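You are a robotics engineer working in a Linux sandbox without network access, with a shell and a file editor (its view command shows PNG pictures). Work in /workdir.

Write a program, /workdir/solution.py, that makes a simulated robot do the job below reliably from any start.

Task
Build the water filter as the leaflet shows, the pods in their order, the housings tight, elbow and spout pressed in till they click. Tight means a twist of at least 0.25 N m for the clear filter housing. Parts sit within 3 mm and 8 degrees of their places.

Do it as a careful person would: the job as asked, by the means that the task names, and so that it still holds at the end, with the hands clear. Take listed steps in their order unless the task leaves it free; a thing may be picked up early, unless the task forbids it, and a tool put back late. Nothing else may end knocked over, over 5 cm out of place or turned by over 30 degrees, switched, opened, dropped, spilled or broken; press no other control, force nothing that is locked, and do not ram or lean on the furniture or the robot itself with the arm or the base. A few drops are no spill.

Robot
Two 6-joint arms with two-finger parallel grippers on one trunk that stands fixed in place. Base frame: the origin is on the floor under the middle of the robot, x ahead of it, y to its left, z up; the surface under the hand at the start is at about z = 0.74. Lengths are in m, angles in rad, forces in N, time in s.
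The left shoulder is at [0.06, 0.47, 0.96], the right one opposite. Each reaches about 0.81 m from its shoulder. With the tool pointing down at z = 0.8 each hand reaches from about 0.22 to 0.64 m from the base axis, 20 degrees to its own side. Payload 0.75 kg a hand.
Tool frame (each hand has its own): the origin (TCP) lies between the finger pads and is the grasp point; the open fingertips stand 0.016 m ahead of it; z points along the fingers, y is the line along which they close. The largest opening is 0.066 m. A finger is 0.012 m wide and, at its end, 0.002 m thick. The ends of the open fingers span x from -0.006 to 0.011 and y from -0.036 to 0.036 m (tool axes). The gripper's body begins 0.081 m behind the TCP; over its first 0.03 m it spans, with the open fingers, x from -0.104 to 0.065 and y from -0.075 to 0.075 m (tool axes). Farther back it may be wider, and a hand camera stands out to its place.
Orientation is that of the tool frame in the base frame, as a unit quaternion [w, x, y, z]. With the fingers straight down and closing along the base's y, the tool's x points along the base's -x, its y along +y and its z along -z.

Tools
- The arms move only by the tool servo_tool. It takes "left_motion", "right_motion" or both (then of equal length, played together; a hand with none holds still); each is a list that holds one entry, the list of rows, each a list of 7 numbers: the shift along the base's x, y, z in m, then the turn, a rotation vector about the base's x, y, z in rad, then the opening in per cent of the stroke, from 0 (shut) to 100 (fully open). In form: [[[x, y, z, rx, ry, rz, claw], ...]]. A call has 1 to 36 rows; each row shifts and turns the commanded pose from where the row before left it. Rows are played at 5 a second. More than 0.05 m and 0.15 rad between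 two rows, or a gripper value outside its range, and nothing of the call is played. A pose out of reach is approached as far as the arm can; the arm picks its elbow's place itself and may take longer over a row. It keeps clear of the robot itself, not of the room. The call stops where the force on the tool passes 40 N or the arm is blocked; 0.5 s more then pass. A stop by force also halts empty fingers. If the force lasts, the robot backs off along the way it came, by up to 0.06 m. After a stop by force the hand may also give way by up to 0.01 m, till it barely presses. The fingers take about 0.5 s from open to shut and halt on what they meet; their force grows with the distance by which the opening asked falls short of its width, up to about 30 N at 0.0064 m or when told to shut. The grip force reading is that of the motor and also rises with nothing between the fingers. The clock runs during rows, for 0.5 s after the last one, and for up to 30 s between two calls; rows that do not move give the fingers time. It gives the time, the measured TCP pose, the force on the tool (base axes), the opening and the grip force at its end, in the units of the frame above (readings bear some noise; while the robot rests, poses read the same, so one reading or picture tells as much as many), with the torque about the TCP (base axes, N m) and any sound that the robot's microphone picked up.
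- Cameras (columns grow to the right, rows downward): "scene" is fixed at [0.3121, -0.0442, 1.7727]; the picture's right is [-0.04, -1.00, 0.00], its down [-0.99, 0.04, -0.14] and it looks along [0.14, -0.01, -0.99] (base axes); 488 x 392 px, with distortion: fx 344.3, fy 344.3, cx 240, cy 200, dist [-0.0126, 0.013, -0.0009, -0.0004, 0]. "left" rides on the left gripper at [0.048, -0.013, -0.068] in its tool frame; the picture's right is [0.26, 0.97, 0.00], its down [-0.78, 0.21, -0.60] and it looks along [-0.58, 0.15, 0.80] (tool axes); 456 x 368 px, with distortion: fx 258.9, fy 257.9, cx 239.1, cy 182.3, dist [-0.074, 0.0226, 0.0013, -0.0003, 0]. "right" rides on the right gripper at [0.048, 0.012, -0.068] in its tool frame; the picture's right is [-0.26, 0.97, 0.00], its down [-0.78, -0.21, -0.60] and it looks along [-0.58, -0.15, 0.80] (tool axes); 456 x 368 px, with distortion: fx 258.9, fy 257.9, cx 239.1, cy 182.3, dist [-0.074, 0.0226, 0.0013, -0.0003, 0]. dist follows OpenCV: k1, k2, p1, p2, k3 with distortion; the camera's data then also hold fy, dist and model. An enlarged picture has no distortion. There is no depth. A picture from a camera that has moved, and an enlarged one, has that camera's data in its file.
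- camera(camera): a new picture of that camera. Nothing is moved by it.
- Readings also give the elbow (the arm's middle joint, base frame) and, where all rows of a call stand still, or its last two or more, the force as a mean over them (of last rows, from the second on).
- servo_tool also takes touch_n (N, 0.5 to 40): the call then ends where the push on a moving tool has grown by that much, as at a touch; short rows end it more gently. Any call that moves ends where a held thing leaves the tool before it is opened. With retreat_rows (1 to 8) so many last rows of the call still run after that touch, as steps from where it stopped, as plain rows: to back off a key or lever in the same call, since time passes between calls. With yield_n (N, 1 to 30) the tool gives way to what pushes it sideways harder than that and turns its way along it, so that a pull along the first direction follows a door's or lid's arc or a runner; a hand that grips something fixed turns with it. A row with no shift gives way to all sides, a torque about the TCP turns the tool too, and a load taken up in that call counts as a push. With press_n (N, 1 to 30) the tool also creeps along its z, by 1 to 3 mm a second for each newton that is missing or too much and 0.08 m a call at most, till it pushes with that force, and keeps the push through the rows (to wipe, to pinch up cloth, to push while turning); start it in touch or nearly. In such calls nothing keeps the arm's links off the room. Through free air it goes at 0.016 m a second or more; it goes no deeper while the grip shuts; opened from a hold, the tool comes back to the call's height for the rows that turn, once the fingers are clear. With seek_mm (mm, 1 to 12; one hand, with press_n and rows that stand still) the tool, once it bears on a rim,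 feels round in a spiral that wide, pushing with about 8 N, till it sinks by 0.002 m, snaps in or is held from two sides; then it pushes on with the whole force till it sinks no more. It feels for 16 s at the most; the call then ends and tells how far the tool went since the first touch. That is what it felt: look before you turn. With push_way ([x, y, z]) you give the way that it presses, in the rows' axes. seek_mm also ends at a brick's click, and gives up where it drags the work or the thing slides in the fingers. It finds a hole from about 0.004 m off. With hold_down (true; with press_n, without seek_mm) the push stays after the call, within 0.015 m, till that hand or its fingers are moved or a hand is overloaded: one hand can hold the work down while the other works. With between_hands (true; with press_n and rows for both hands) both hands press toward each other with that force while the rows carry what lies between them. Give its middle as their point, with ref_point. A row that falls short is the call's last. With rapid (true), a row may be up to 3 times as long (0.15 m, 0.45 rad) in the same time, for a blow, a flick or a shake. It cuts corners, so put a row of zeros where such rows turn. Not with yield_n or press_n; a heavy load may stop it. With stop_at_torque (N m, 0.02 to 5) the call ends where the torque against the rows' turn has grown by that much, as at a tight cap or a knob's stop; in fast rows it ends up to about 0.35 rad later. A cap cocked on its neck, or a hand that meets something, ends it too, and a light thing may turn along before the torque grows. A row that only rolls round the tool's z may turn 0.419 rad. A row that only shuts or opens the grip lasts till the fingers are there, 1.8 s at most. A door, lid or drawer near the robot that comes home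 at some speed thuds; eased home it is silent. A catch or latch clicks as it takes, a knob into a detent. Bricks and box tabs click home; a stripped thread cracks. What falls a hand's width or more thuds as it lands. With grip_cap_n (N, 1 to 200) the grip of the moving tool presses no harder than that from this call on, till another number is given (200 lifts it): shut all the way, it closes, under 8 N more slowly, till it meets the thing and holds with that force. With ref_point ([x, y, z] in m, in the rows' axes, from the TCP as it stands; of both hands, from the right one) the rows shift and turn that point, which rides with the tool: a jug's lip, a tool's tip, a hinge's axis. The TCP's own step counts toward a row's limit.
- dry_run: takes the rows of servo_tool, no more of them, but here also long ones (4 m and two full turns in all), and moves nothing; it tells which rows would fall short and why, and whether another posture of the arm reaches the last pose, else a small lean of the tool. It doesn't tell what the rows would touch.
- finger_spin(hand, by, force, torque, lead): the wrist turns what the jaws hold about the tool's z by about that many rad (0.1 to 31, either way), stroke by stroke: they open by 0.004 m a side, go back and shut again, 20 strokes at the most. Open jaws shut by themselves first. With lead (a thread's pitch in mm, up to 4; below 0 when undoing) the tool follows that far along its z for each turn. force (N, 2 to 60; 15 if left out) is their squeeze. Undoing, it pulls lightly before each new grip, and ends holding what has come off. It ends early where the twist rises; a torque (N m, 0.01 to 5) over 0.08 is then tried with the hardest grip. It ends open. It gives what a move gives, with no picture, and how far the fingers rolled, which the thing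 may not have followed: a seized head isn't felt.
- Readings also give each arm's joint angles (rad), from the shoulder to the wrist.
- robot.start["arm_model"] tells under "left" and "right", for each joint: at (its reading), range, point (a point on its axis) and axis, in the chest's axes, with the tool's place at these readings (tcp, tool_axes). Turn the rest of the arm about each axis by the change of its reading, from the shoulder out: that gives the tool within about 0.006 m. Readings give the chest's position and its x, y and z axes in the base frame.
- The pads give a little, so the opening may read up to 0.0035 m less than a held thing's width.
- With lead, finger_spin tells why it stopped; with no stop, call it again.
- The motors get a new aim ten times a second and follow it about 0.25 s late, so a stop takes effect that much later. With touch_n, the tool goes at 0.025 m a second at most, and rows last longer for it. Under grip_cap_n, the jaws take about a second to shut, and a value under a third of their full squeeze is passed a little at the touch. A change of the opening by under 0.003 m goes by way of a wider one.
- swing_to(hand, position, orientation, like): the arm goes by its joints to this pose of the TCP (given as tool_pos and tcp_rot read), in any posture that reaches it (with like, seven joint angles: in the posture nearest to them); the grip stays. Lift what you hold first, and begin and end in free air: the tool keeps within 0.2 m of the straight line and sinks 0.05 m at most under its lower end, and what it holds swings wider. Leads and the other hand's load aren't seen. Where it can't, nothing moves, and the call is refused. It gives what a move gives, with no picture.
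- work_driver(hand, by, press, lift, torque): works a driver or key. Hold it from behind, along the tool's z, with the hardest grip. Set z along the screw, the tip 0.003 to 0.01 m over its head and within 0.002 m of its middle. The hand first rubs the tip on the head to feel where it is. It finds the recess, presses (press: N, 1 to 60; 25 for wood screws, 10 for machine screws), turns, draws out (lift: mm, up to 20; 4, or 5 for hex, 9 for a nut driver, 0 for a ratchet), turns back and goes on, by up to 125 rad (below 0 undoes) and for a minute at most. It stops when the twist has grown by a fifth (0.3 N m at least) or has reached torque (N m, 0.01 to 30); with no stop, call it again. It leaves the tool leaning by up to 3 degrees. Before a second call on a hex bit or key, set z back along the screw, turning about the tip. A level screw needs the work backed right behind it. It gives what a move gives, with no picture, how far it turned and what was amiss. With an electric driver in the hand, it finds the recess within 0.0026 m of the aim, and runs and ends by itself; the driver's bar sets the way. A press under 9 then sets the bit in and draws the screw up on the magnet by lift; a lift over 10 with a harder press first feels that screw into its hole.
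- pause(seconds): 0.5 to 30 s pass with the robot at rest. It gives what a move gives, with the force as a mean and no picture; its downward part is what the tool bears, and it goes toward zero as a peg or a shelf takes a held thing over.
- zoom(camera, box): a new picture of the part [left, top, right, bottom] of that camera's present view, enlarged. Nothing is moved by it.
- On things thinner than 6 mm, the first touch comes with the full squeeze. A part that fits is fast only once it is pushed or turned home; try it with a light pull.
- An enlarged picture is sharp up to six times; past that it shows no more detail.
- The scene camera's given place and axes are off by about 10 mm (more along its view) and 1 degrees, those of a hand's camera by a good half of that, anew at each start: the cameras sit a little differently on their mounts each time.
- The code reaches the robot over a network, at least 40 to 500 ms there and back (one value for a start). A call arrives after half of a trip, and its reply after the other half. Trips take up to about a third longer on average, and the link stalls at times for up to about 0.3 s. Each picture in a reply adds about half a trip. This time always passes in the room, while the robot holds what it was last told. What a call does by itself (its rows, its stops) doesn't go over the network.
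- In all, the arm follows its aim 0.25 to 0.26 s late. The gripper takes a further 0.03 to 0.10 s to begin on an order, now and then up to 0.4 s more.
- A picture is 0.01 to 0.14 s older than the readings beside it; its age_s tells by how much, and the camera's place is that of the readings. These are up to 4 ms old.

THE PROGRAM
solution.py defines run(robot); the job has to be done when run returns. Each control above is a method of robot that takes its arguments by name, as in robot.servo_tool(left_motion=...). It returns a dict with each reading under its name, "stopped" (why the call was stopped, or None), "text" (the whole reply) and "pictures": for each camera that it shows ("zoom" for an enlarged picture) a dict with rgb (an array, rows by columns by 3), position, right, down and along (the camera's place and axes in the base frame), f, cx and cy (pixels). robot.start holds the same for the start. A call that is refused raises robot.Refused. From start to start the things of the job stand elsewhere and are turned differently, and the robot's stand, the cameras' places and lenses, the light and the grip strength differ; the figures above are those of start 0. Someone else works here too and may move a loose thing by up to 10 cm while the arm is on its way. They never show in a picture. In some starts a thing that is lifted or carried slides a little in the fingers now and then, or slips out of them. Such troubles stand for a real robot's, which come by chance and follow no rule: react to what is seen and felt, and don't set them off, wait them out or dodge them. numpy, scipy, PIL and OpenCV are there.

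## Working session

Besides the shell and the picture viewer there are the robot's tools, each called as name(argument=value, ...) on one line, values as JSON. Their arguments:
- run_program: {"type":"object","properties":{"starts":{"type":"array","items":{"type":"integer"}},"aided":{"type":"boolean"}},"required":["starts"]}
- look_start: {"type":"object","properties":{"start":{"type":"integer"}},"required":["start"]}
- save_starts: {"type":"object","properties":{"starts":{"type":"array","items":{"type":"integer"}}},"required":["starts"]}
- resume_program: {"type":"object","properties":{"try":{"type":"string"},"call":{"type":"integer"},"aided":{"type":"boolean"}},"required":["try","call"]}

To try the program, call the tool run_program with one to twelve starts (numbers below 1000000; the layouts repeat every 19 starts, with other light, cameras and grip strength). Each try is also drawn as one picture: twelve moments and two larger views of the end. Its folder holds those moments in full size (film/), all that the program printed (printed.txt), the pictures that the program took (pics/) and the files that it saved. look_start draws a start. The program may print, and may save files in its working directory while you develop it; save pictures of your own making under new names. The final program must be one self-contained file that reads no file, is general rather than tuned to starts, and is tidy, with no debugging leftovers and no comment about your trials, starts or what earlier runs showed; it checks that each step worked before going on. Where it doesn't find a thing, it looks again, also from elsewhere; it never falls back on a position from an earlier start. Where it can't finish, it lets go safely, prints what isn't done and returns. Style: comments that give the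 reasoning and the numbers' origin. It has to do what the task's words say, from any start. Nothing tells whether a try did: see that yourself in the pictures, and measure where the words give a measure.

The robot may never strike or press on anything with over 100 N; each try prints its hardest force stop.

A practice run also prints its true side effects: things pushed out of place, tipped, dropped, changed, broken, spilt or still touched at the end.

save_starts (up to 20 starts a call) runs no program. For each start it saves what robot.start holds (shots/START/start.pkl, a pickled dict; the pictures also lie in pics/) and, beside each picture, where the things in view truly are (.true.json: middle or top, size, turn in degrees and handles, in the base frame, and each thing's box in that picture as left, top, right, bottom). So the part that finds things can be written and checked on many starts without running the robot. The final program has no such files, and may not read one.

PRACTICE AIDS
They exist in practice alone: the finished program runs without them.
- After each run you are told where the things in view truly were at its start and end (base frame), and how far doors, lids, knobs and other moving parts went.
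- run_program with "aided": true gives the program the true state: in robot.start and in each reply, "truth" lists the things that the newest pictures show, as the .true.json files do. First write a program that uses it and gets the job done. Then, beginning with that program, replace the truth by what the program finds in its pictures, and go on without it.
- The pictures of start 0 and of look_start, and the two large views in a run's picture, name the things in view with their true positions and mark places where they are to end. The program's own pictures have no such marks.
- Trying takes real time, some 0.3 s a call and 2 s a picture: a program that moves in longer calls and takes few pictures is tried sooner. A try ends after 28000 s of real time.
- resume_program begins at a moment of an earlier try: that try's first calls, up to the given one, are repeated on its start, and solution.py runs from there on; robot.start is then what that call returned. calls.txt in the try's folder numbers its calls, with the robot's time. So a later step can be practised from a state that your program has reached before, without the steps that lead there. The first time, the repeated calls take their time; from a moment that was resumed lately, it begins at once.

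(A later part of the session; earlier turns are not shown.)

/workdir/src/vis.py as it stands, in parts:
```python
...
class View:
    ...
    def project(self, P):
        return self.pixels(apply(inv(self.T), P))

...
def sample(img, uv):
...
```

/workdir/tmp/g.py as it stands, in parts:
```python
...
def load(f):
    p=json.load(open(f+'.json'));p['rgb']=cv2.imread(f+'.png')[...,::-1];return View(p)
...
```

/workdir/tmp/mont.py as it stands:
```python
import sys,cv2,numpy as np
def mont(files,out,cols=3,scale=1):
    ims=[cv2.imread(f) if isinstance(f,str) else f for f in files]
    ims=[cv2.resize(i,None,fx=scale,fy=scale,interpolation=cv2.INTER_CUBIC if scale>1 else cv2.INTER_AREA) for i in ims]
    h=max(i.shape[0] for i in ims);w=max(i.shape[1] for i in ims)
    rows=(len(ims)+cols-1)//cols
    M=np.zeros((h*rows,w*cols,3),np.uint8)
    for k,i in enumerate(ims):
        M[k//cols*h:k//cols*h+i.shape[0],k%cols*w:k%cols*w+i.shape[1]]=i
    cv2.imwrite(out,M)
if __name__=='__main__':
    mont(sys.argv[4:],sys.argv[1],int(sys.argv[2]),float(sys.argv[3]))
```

View /workdir/tmp/a.png

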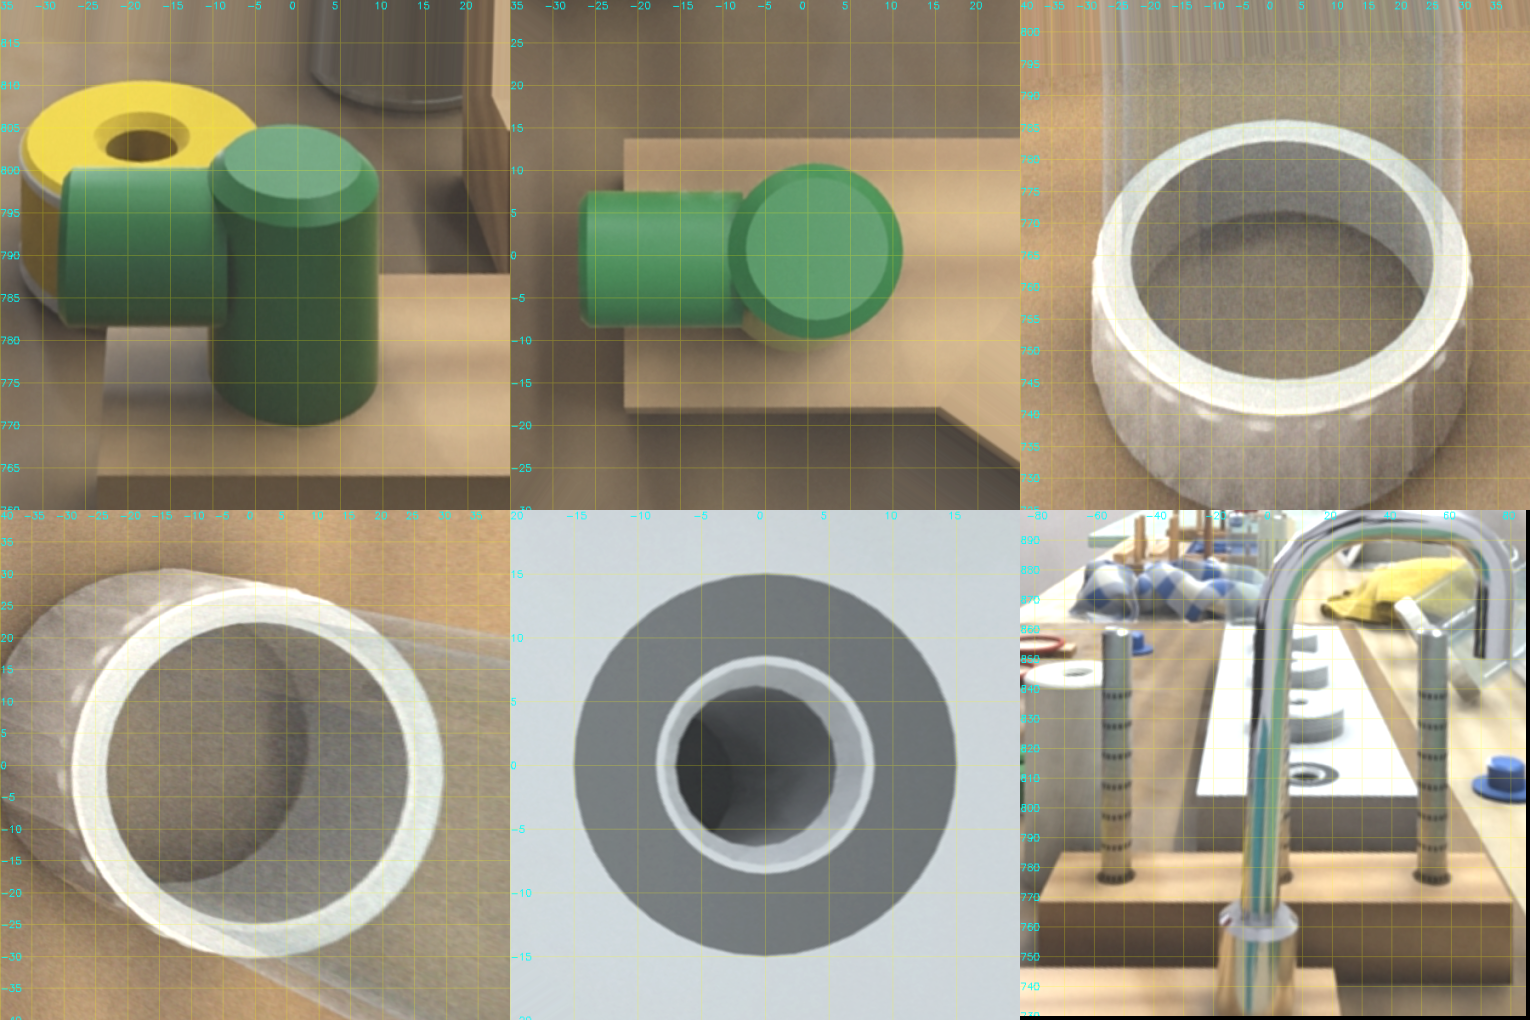

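```bash
cd /workdir
cat > tmp/col.py <<'E'
from ba import *
import json
from collections import defaultdict
C=defaultdict(list);L=[]
for s in range(19):
    d=pickle.load(open(f'shots/{s}/start.pkl','rb'))
    v=View(d['pictures']['scene']);th=json.load(open(f'shots/{s}/pics/000_scene.true.json'))['things']
    tb=[t for c in('scene','left','right') for t in json.load(open(f'shots/{s}/pics/000_{c}.true.json'))['things'] if 'ring' in t['name']]
    sh=np.array([tb[0]['centre'][0]-.34,max(t['centre'][1] for t in tb)-.17,0])
    f=v.rgb.astype(np.float32)
    P=np.array([[.548+a,-.03+b,.782] for a in(-.025,.025) for b in np.arange(-.13,.14,.02)])+sh
    w=sample(f,v.project(P));w=np.median(w[w.sum(1)>=np.median(w.sum(1))],0)
    f=f/w*.8;hsv=cv2.cvtColor(f,cv2.COLOR_RGB2HSV);print(s,w,end=';')
    for t in th:
        l,tp,r,b=t['box'];p=hsv[tp:b+1,l:r+1].reshape(-1,3);n=t['name'].split()[0]
        if n in('steel','clear') or len(p)<100:continue
        k={'white':p[:,2]-p[:,1],'black':-p[:,2]}.get(n,p[:,1]*p[:,2]**.3*((np.abs(p[:,0]-30)>15)|(n=='orange')))
        p=p[k>=np.percentile(k,92 if n=='red' else 70)].copy();p[:,0]=(p[:,0]+30)%360-30;C[n].append(np.median(p,0))
    for n,P in(('board',[[.47,y,.752] for y in np.arange(-.2,.25,.02)]),('table',[[.64,y,.74] for y in np.arange(-.2,.25,.02)]),('rack',[[x,-.335,.776] for x in np.arange(.45,.5,.005)])):
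        C[n].append(np.median(sample(hsv,v.project(np.array(P)+sh)),0))
    xs=np.arange(1.25,.2,-.003);ys=np.arange(.5,-.6,-.003)
    L.append(np.clip(sample(f,v.project(np.stack(np.broadcast_arrays(xs[:,None],ys[None],.74),-1)+sh))[...,::-1]*255,0,255).astype(np.uint8))
print()
for n in C:print(n,np.percentile(C[n],[8,50,92],axis=0).T.round(2).tolist())
mont(L,'tmp/a.png',5)
E
python3 tmp/col.py
```

```text
0 [168.0908 175.8604 178.3594];1 [198.1582 195.4106 191.6631];Traceback (most recent call last):
  File "/workdir/tmp/col.py", line 15, in <module>
    l,tp,r,b=t['box'];p=hsv[tp:b+1,l:r+1].reshape(-1,3);n=t['name'].split()[0]
             ~^^^^^^^
KeyError: 'box'
```

View /workdir/tmp/a.png

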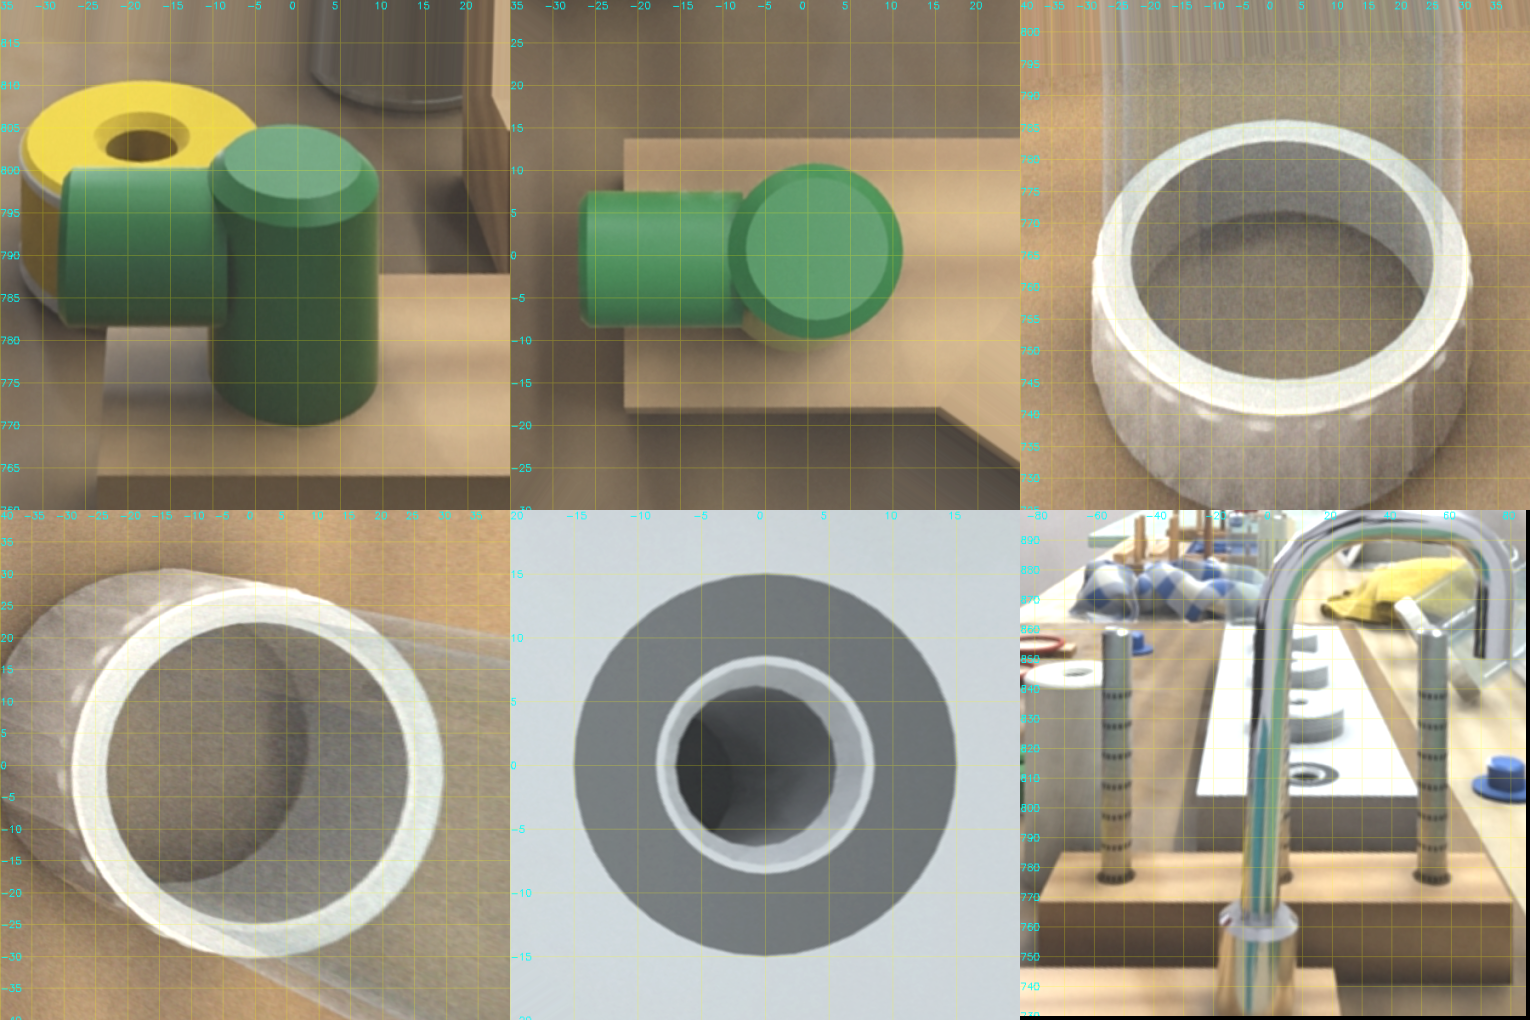

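```bash
cd /workdir && ls -la . src tmp runs
```

```text
.:
total 40
drwxr-xr-x  8 agent agent 4096 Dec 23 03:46 .
drwxr-xr-x 22 root  root  4096 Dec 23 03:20 ..
drwxr-xr-x  2 agent agent 4096 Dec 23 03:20 pics
drwxr-xr-x 11 agent agent 4096 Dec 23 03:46 runs
drwxr-xr-x 21 agent agent 4096 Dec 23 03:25 shots
-rw-r--r--  1 agent agent 3791 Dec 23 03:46 solution.py
drwxr-xr-x  3 agent agent 4096 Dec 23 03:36 src
drwxr-xr-x  3 agent agent 4096 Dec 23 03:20 start0
drwxr-xr-x  2 agent agent 4096 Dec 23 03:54 tmp

runs:
total 44
drwxr-xr-x 11 agent agent 4096 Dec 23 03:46 .
drwxr-xr-x  8 agent agent 4096 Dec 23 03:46 ..
drwxr-xr-x  4 agent agent 4096 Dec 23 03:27 002_start0
drwxr-xr-x  4 agent agent 4096 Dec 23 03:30 003_start0
drwxr-xr-x  4 agent agent 4096 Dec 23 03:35 004_start0
drwxr-xr-x  4 agent agent 4096 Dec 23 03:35 004_start11
drwxr-xr-x  4 agent agent 4096 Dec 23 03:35 004_start16
drwxr-xr-x  4 agent agent 4096 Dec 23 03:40 005_start11
drwxr-xr-x  4 agent agent 4096 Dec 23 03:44 006_start11
drwxr-xr-x  4 agent agent 4096 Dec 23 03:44 006_start3
drwxr-xr-x  4 agent agent 4096 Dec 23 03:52 007_start0

src:
total 24
drwxr-xr-x 3 agent agent 4096 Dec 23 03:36 .
drwxr-xr-x 8 agent agent 4096 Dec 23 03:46 ..
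drwxr-xr-x 2 agent agent 4096 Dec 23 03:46 __pycache__
-rw-r--r-- 1 agent agent 2665 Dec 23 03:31 kin.py
-rw-r--r-- 1 agent agent 2072 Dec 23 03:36 vis.py
-rw-r--r-- 1 agent agent 2958 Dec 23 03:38 xarm.py

tmp:
total 99384
drwxr-xr-x 2 agent agent    4096 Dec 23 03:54 .
drwxr-xr-x 8 agent agent    4096 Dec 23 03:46 ..
-rw-r--r-- 1 agent agent 1971099 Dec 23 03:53 a.png
-rw-r--r-- 1 agent agent 2165732 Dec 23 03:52 b.png
-rw-r--r-- 1 agent agent    4683 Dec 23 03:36 ba.py
-rw-r--r-- 1 agent agent     437 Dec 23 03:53 c7.pkl
-rw-r--r-- 1 agent agent  131739 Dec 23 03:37 cal.pkl
-rw-r--r-- 1 agent agent    1714 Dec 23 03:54 col.py
-rw-r--r-- 1 agent agent    1609 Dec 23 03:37 em.py
-rw-r--r-- 1 agent agent     127 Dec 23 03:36 f.py
-rw-r--r-- 1 agent agent    1385 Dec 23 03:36 g.py
-rw-r--r-- 1 agent agent 3005366 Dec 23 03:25 g0.png
-rw-r--r-- 1 agent agent 3049355 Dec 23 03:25 g12.png
-rw-r--r-- 1 agent agent 2912056 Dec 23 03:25 g18.png
-rw-r--r-- 1 agent agent 3013071 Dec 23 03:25 g6.png
-rw-r--r-- 1 agent agent    3696 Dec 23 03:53 geo.py
-rw-r--r-- 1 agent agent     941 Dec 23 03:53 geo2.py
-rw-r--r-- 1 agent agent     951 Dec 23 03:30 k.py
-rw-r--r-- 1 agent agent     632 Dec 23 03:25 m.py
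-rw-r--r-- 1 agent agent     616 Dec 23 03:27 mont.py
-rw-r--r-- 1 agent agent     730 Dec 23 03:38 r.py
-rw-r--r-- 1 agent agent 1523244 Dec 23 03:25 s0_left.png
-rw-r--r-- 1 agent agent 1237323 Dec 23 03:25 s0_right.png
-rw-r--r-- 1 agent agent 1608565 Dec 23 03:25 s0_scene.png
-rw-r--r-- 1 agent agent 1427667 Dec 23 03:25 s10_left.png
-rw-r--r-- 1 agent agent 1207209 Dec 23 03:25 s10_right.png
-rw-r--r-- 1 agent agent 1582483 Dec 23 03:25 s10_scene.png
-rw-r--r-- 1 agent agent 1569614 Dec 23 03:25 s11_left.png
-rw-r--r-- 1 agent agent 1272734 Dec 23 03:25 s11_right.png
-rw-r--r-- 1 agent agent 1520873 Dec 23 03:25 s11_scene.png
-rw-r--r-- 1 agent agent 1279112 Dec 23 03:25 s12_left.png
-rw-r--r-- 1 agent agent 1439623 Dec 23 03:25 s12_right.png
-rw-r--r-- 1 agent agent 1895700 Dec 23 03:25 s12_scene.png
-rw-r--r-- 1 agent agent 1527541 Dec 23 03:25 s13_left.png
-rw-r--r-- 1 agent agent 1499216 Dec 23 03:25 s13_right.png
-rw-r--r-- 1 agent agent 1735522 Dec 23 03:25 s13_scene.png
-rw-r--r-- 1 agent agent 1323318 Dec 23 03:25 s14_left.png
-rw-r--r-- 1 agent agent 1351031 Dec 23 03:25 s14_right.png
-rw-r--r-- 1 agent agent 1627619 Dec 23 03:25 s14_scene.png
-rw-r--r-- 1 agent agent 1252109 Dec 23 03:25 s15_left.png
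-rw-r--r-- 1 agent agent 1229175 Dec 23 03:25 s15_right.png
-rw-r--r-- 1 agent agent 1694782 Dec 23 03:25 s15_scene.png
-rw-r--r-- 1 agent agent 1564389 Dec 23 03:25 s16_left.png
-rw-r--r-- 1 agent agent 1325186 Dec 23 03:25 s16_right.png
-rw-r--r-- 1 agent agent 1653687 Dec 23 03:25 s16_scene.png
-rw-r--r-- 1 agent agent 1379437 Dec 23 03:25 s17_left.png
-rw-r--r-- 1 agent agent 1334427 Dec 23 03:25 s17_right.png
-rw-r--r-- 1 agent agent 1855829 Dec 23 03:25 s17_scene.png
-rw-r--r-- 1 agent agent 1318160 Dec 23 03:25 s18_left.png
-rw-r--r-- 1 agent agent 1483495 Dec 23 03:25 s18_right.png
-rw-r--r-- 1 agent agent 1702006 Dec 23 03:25 s18_scene.png
-rw-r--r-- 1 agent agent 1342497 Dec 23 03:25 s1_left.png
-rw-r--r-- 1 agent agent 1143106 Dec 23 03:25 s1_right.png
-rw-r--r-- 1 agent agent 1721294 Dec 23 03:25 s1_scene.png
-rw-r--r-- 1 agent agent 1214858 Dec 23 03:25 s2_left.png
-rw-r--r-- 1 agent agent 1311840 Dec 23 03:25 s2_right.png
-rw-r--r-- 1 agent agent 1987277 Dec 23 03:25 s2_scene.png
-rw-r--r-- 1 agent agent 1350471 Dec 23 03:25 s3_left.png
-rw-r--r-- 1 agent agent 1477117 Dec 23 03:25 s3_right.png
-rw-r--r-- 1 agent agent 1920027 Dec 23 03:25 s3_scene.png
-rw-r--r-- 1 agent agent 1383642 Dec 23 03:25 s4_left.png
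-rw-r--r-- 1 agent agent 1420977 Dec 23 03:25 s4_right.png
-rw-r--r-- 1 agent agent 1626594 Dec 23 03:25 s4_scene.png
-rw-r--r-- 1 agent agent 1306136 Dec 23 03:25 s5_left.png
-rw-r--r-- 1 agent agent 1542049 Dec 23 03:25 s5_right.png
-rw-r--r-- 1 agent agent 1399879 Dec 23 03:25 s5_scene.png
-rw-r--r-- 1 agent agent 1364764 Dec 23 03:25 s6_left.png
-rw-r--r-- 1 agent agent 1386747 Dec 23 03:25 s6_right.png
-rw-r--r-- 1 agent agent 1863020 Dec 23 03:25 s6_scene.png
-rw-r--r-- 1 agent agent 1333762 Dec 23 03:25 s7_left.png
-rw-r--r-- 1 agent agent 1521681 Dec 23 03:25 s7_right.png
-rw-r--r-- 1 agent agent 1825795 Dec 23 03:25 s7_scene.png
-rw-r--r-- 1 agent agent 1454683 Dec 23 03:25 s8_left.png
-rw-r--r-- 1 agent agent 1626878 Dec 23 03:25 s8_right.png
-rw-r--r-- 1 agent agent 1883984 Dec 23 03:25 s8_scene.png
-rw-r--r-- 1 agent agent 1405049 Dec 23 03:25 s9_left.png
-rw-r--r-- 1 agent agent 1391782 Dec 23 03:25 s9_right.png
-rw-r--r-- 1 agent agent 1705834 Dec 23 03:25 s9_scene.png
-rw-r--r-- 1 agent agent     811 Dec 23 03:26 t.py
```

```bash
cd /workdir && cat src/kin.py src/vis.py src/xarm.py
```

```text
import numpy as np
from scipy.spatial.transform import Rotation

X, Y, Z = np.eye(3)


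def unit(v):
    v = np.asarray(v, float)
    return v / (np.linalg.norm(v, axis=-1, keepdims=True) + 1e-12)


def rot(v):
    x, y, z = v
    a = np.sqrt(x * x + y * y + z * z)
    K = np.array([[0, -z, y], [z, 0, -x], [-y, x, 0]], float)
    if a < 1e-9:
        return np.eye(3) + K
    return np.eye(3) + np.sin(a) / a * K + (1 - np.cos(a)) / a ** 2 * K @ K


def rotvec(R):
    return Rotation.from_matrix(R).as_rotvec()


def pose(R=None, p=(0, 0, 0)):
    T = np.eye(4)
    if R is not None:
        T[:3, :3] = R
    T[:3, 3] = p
    return T


def inv(T):
    return pose(T[:3, :3].T, -T[:3, :3].T @ T[:3, 3])


def apply(T, p):
    return np.asarray(p, float) @ T[:3, :3].T + T[:3, 3]


def wrap(a):
    return (a + np.pi) % (2 * np.pi) - np.pi


UPPER = np.array([0.05955, 0.0, 0.3])
FORE, HAND = 0.3, 0.1998
SHOULDER = {"left": np.array([0.06, 0.47, 0.96]), "right": np.array([0.06, -0.47, 0.96])}
Q_LOW = np.array([-3.054, -1.815, 0.035, -3.054, -1.832, -3.054])
Q_HIGH = np.array([3.054, 1.221, 3.106, 3.054, 2.199, 3.054])


def ry(a):
    c, s = np.cos(a), np.sin(a)
    return np.array([[c, 0, s], [0, 1, 0], [-s, 0, c]])


def rz(a):
    c, s = np.cos(a), np.sin(a)
    return np.array([[c, -s, 0], [s, c, 0], [0, 0, 1]])


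def chain(side, q):
    R1 = rz(q[0]); R2 = R1 @ ry(q[1]); R3 = R2 @ ry(q[2]); R4 = R3 @ rz(q[3]); R5 = R4 @ ry(q[4]); R6 = R5 @ rz(q[5])
    s = SHOULDER[side]; e = s + R2 @ UPPER; w = e + FORE * R3[:, 2]
    return np.array([s, s, e, w, w, w]), np.array([Z, R1[:, 1], R1[:, 1], R3[:, 2], R4[:, 1], R5[:, 2]]), pose(R6, w + HAND * R6[:, 2])


def fk(side, q):
    return chain(side, q)[2]


def ik(side, T, near=None):
    w = T[:3, 3] - HAND * T[:3, 2] - SHOULDER[side]
    q1 = np.arctan2(w[1], w[0]); r = np.hypot(w[0], w[1])
    a = np.linalg.norm(UPPER); kink = np.arctan2(UPPER[0], UPPER[2])
    c = (r * r + w[2] ** 2 - a * a - FORE ** 2) / (2 * a * FORE)
    if abs(c) > 1:
        return None
    bend = np.arccos(c)
    q2 = np.arctan2(r, w[2]) - np.arctan2(FORE * np.sin(bend), a + FORE * np.cos(bend)) - kink
    q3 = bend + kink
    M = (rz(q1) @ ry(q2 + q3)).T @ T[:3, :3]
    q5 = np.arctan2(np.hypot(M[0, 2], M[1, 2]), M[2, 2])
    q4, q6 = np.arctan2(M[1, 2], M[0, 2]), np.arctan2(M[2, 1], -M[2, 0])
    both = [np.array([q1, q2, q3, q4, q5, q6]), np.array([q1, q2, q3, wrap(q4 + np.pi), -q5, wrap(q6 + np.pi)])]
    near = np.zeros(6) if near is None else near
    return min(both, key=lambda q: np.abs(q - near)[3:].sum())


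def leaning(heading, tilt, roll=0.0):
    return rz(heading) @ ry(np.pi - tilt) @ rz(roll)
from kin import *
import cv2


class View:
    def __init__(self, pic):
        self.rgb = np.asarray(pic["rgb"], np.uint8)
        self.h, self.w = self.rgb.shape[:2]
        U, _, Vt = np.linalg.svd(np.array([pic["right"], pic["down"], pic["along"]], float).T)
        self.told = pose(U @ Vt, pic["position"])
        self.T = self.told.copy()
        self.f = np.array([pic["f"], pic.get("fy", pic["f"])], float)
        self.c = np.array([pic["cx"], pic["cy"]], float) - 0.5
        self.dist = np.array(pic.get("dist", np.zeros(5)), float)
        self.maps = {}

    def pixels(self, Pc):
        z = np.maximum(Pc[..., 2], 1e-3)
        x, y = Pc[..., 0] / z, Pc[..., 1] / z
        k1, k2, p1, p2, _ = self.dist
        r2 = np.minimum(x * x + y * y, 2.0)
        k = 1 + k1 * r2 + k2 * r2 * r2
        return np.stack([x * k + 2 * p1 * x * y + p2 * (r2 + 2 * x * x),
                         y * k + p1 * (r2 + 2 * y * y) + 2 * p2 * x * y], -1) * self.f + self.c

    def project(self, P):
        return self.pixels(apply(inv(self.T), P))

    def rays(self, uv):
        K = np.array([[self.f[0], 0, self.c[0]], [0, self.f[1], self.c[1]], [0, 0, 1]])
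        uv = np.asarray(uv, float)
        xy = cv2.undistortPoints(uv.reshape(-1, 1, 2), K, self.dist).reshape(uv.shape)
        return unit(np.concatenate([xy, np.ones(uv.shape[:-1] + (1,))], -1) @ self.T[:3, :3].T)

    def on_level(self, uv, z):
        d = self.rays(uv)
        return self.T[:3, 3] + d * ((z - self.T[2, 3]) / d[..., 2:])

    def inside(self, uv, margin=2):
        return (uv[..., 0] > margin) & (uv[..., 0] < self.w - 1 - margin) & (uv[..., 1] > margin) & (uv[..., 1] < self.h - 1 - margin)


def sample(img, uv):
    uv = np.asarray(uv, np.float32)
    flat = uv.reshape(-1, 2)
    n = len(flat)
    cols = 1024
    flat = np.concatenate([flat, np.zeros((-n % cols, 2), np.float32)]).reshape(-1, cols, 2)
    out = cv2.remap(img, flat, None, cv2.INTER_LINEAR, borderMode=cv2.BORDER_REPLICATE)
    return out.reshape((-1,) + img.shape[2:])[:n].reshape(uv.shape[:-1] + img.shape[2:])
from kin import *
import pickle
np.set_printoptions(precision=4,suppress=True,linewidth=170)
def quat(T):
    x,y,z,w=Rotation.from_matrix(T[:3,:3]).as_quat(); return [w,x,y,z]
def read(side,r):
    q=np.array(r[side+'_joint angles'])[[0,1,3,4,5,6]]*([-1,1,1,-1,1,-1] if side=='left' else 1)
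    w,x,y,z=r[side+'_tcp_rot'];R=Rotation.from_quat([x,y,z,w]).as_matrix()
    P,A,T=chain(side,q)
    Jp=np.cross(A,T[:3,3]-P).T;Je=np.cross(A,P[2]-P).T*[1,1,0,0,0,0]
    J=np.vstack([np.eye(6)/6e-4,Jp/1.2e-4,A.T/1e-3])
    e=np.concatenate([np.zeros(6),(r[side+'_tool_pos']-T[:3,3])/1.2e-4,rotvec(R@T[:3,:3].T)/1e-3])
    return q+np.linalg.lstsq(J,e,rcond=None)[0]
class Arm:
    def __init__(s,robot,side):
        s.robot=robot;s.side=side;s.r=robot.start;s.q=read(side,s.r);s.qc=s.q.copy();s.claw=100;s.log=[]
    def play(s,qs,claws=None,**k):
        rows=[];T=fk(s.side,s.qc)
        for i,q in enumerate(qs):
            U=fk(s.side,q)
            if claws is not None:s.claw=claws[i]
            rows.append([*map(float,U[:3,3]-T[:3,3]),*map(float,rotvec(U[:3,:3]@T[:3,:3].T)),float(s.claw)]);T=U
        for i in range(0,len(rows),36):
            s.r=s.robot.servo_tool(**{s.side+'_motion':[rows[i:i+36]]},**k)
            if s.r['stopped']:print('STOP',s.r['stopped']);break
        s.qc=np.array(qs[-1]);s.q=read(s.side,s.r)
        s.log.append((s.qc.copy(),s.q.copy(),{k:v for k,v in s.r.items() if k not in('pictures',)}))
        return s.r
    def goq(s,q,step=0.06,hold=1,**k):
        n=int(np.ceil(max(np.abs((q-s.qc)*[1,1,1,.7,.7,.6]).max()/step,1)))
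        while True:
            qs=[s.qc+(q-s.qc)*(i+1)/n for i in range(n)]
            Ts=[fk(s.side,a) for a in [s.qc]+qs]
            if all(np.linalg.norm(a[:3,3]-b[:3,3])<0.045 and np.linalg.norm(rotvec(a[:3,:3]@b[:3,:3].T))<0.14 for a,b in zip(Ts,Ts[1:])):break
            n+=1
        return s.play(qs+[q]*hold,**k)
    def at(s,p,tilt,yaw=0,roll=0):
        d=np.array(p)-SHOULDER[s.side]
        return pose(leaning(np.arctan2(d[1],d[0])+np.radians(yaw),np.radians(tilt),np.radians(roll)),p)
    def go(s,T,**k):
        q=ik(s.side,T,s.qc)
        if q is None: print('unreachable');return None
        return s.goq(q,**k)
    def grip(s,c,**k):
        return s.play([s.qc]*3,claws=[c]*3,**k)
    def swing(s,q):
        T=fk(s.side,q);like=q*([-1,1,1,-1,1,-1] if s.side=='left' else 1)
        s.r=s.robot.swing_to(hand=s.side,position=[float(v) for v in T[:3,3]],orientation=[float(v) for v in quat(T)],like=[float(v) for v in np.insert(like,2,0)])
        s.qc=np.array(q);s.q=read(s.side,s.r)
        s.log.append((s.qc.copy(),s.q.copy(),{k:v for k,v in s.r.items() if k not in('pictures',)}))
        return s.r
    def show(s,tag=''):
        P,A,T=chain(s.side,s.q);r=s.r;h=s.side;tau=-(np.cross(A,T[:3,3]-P)@r[h+'_ft_force']+A@r[h+'_wrist_torque'])
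        print(tag,'dq',((s.qc-s.q)*1e3).round(1),'dp',((T-fk(h,s.qc))[:3,3]*1e3).round(1),'tau',tau.round(2),flush=True)
```

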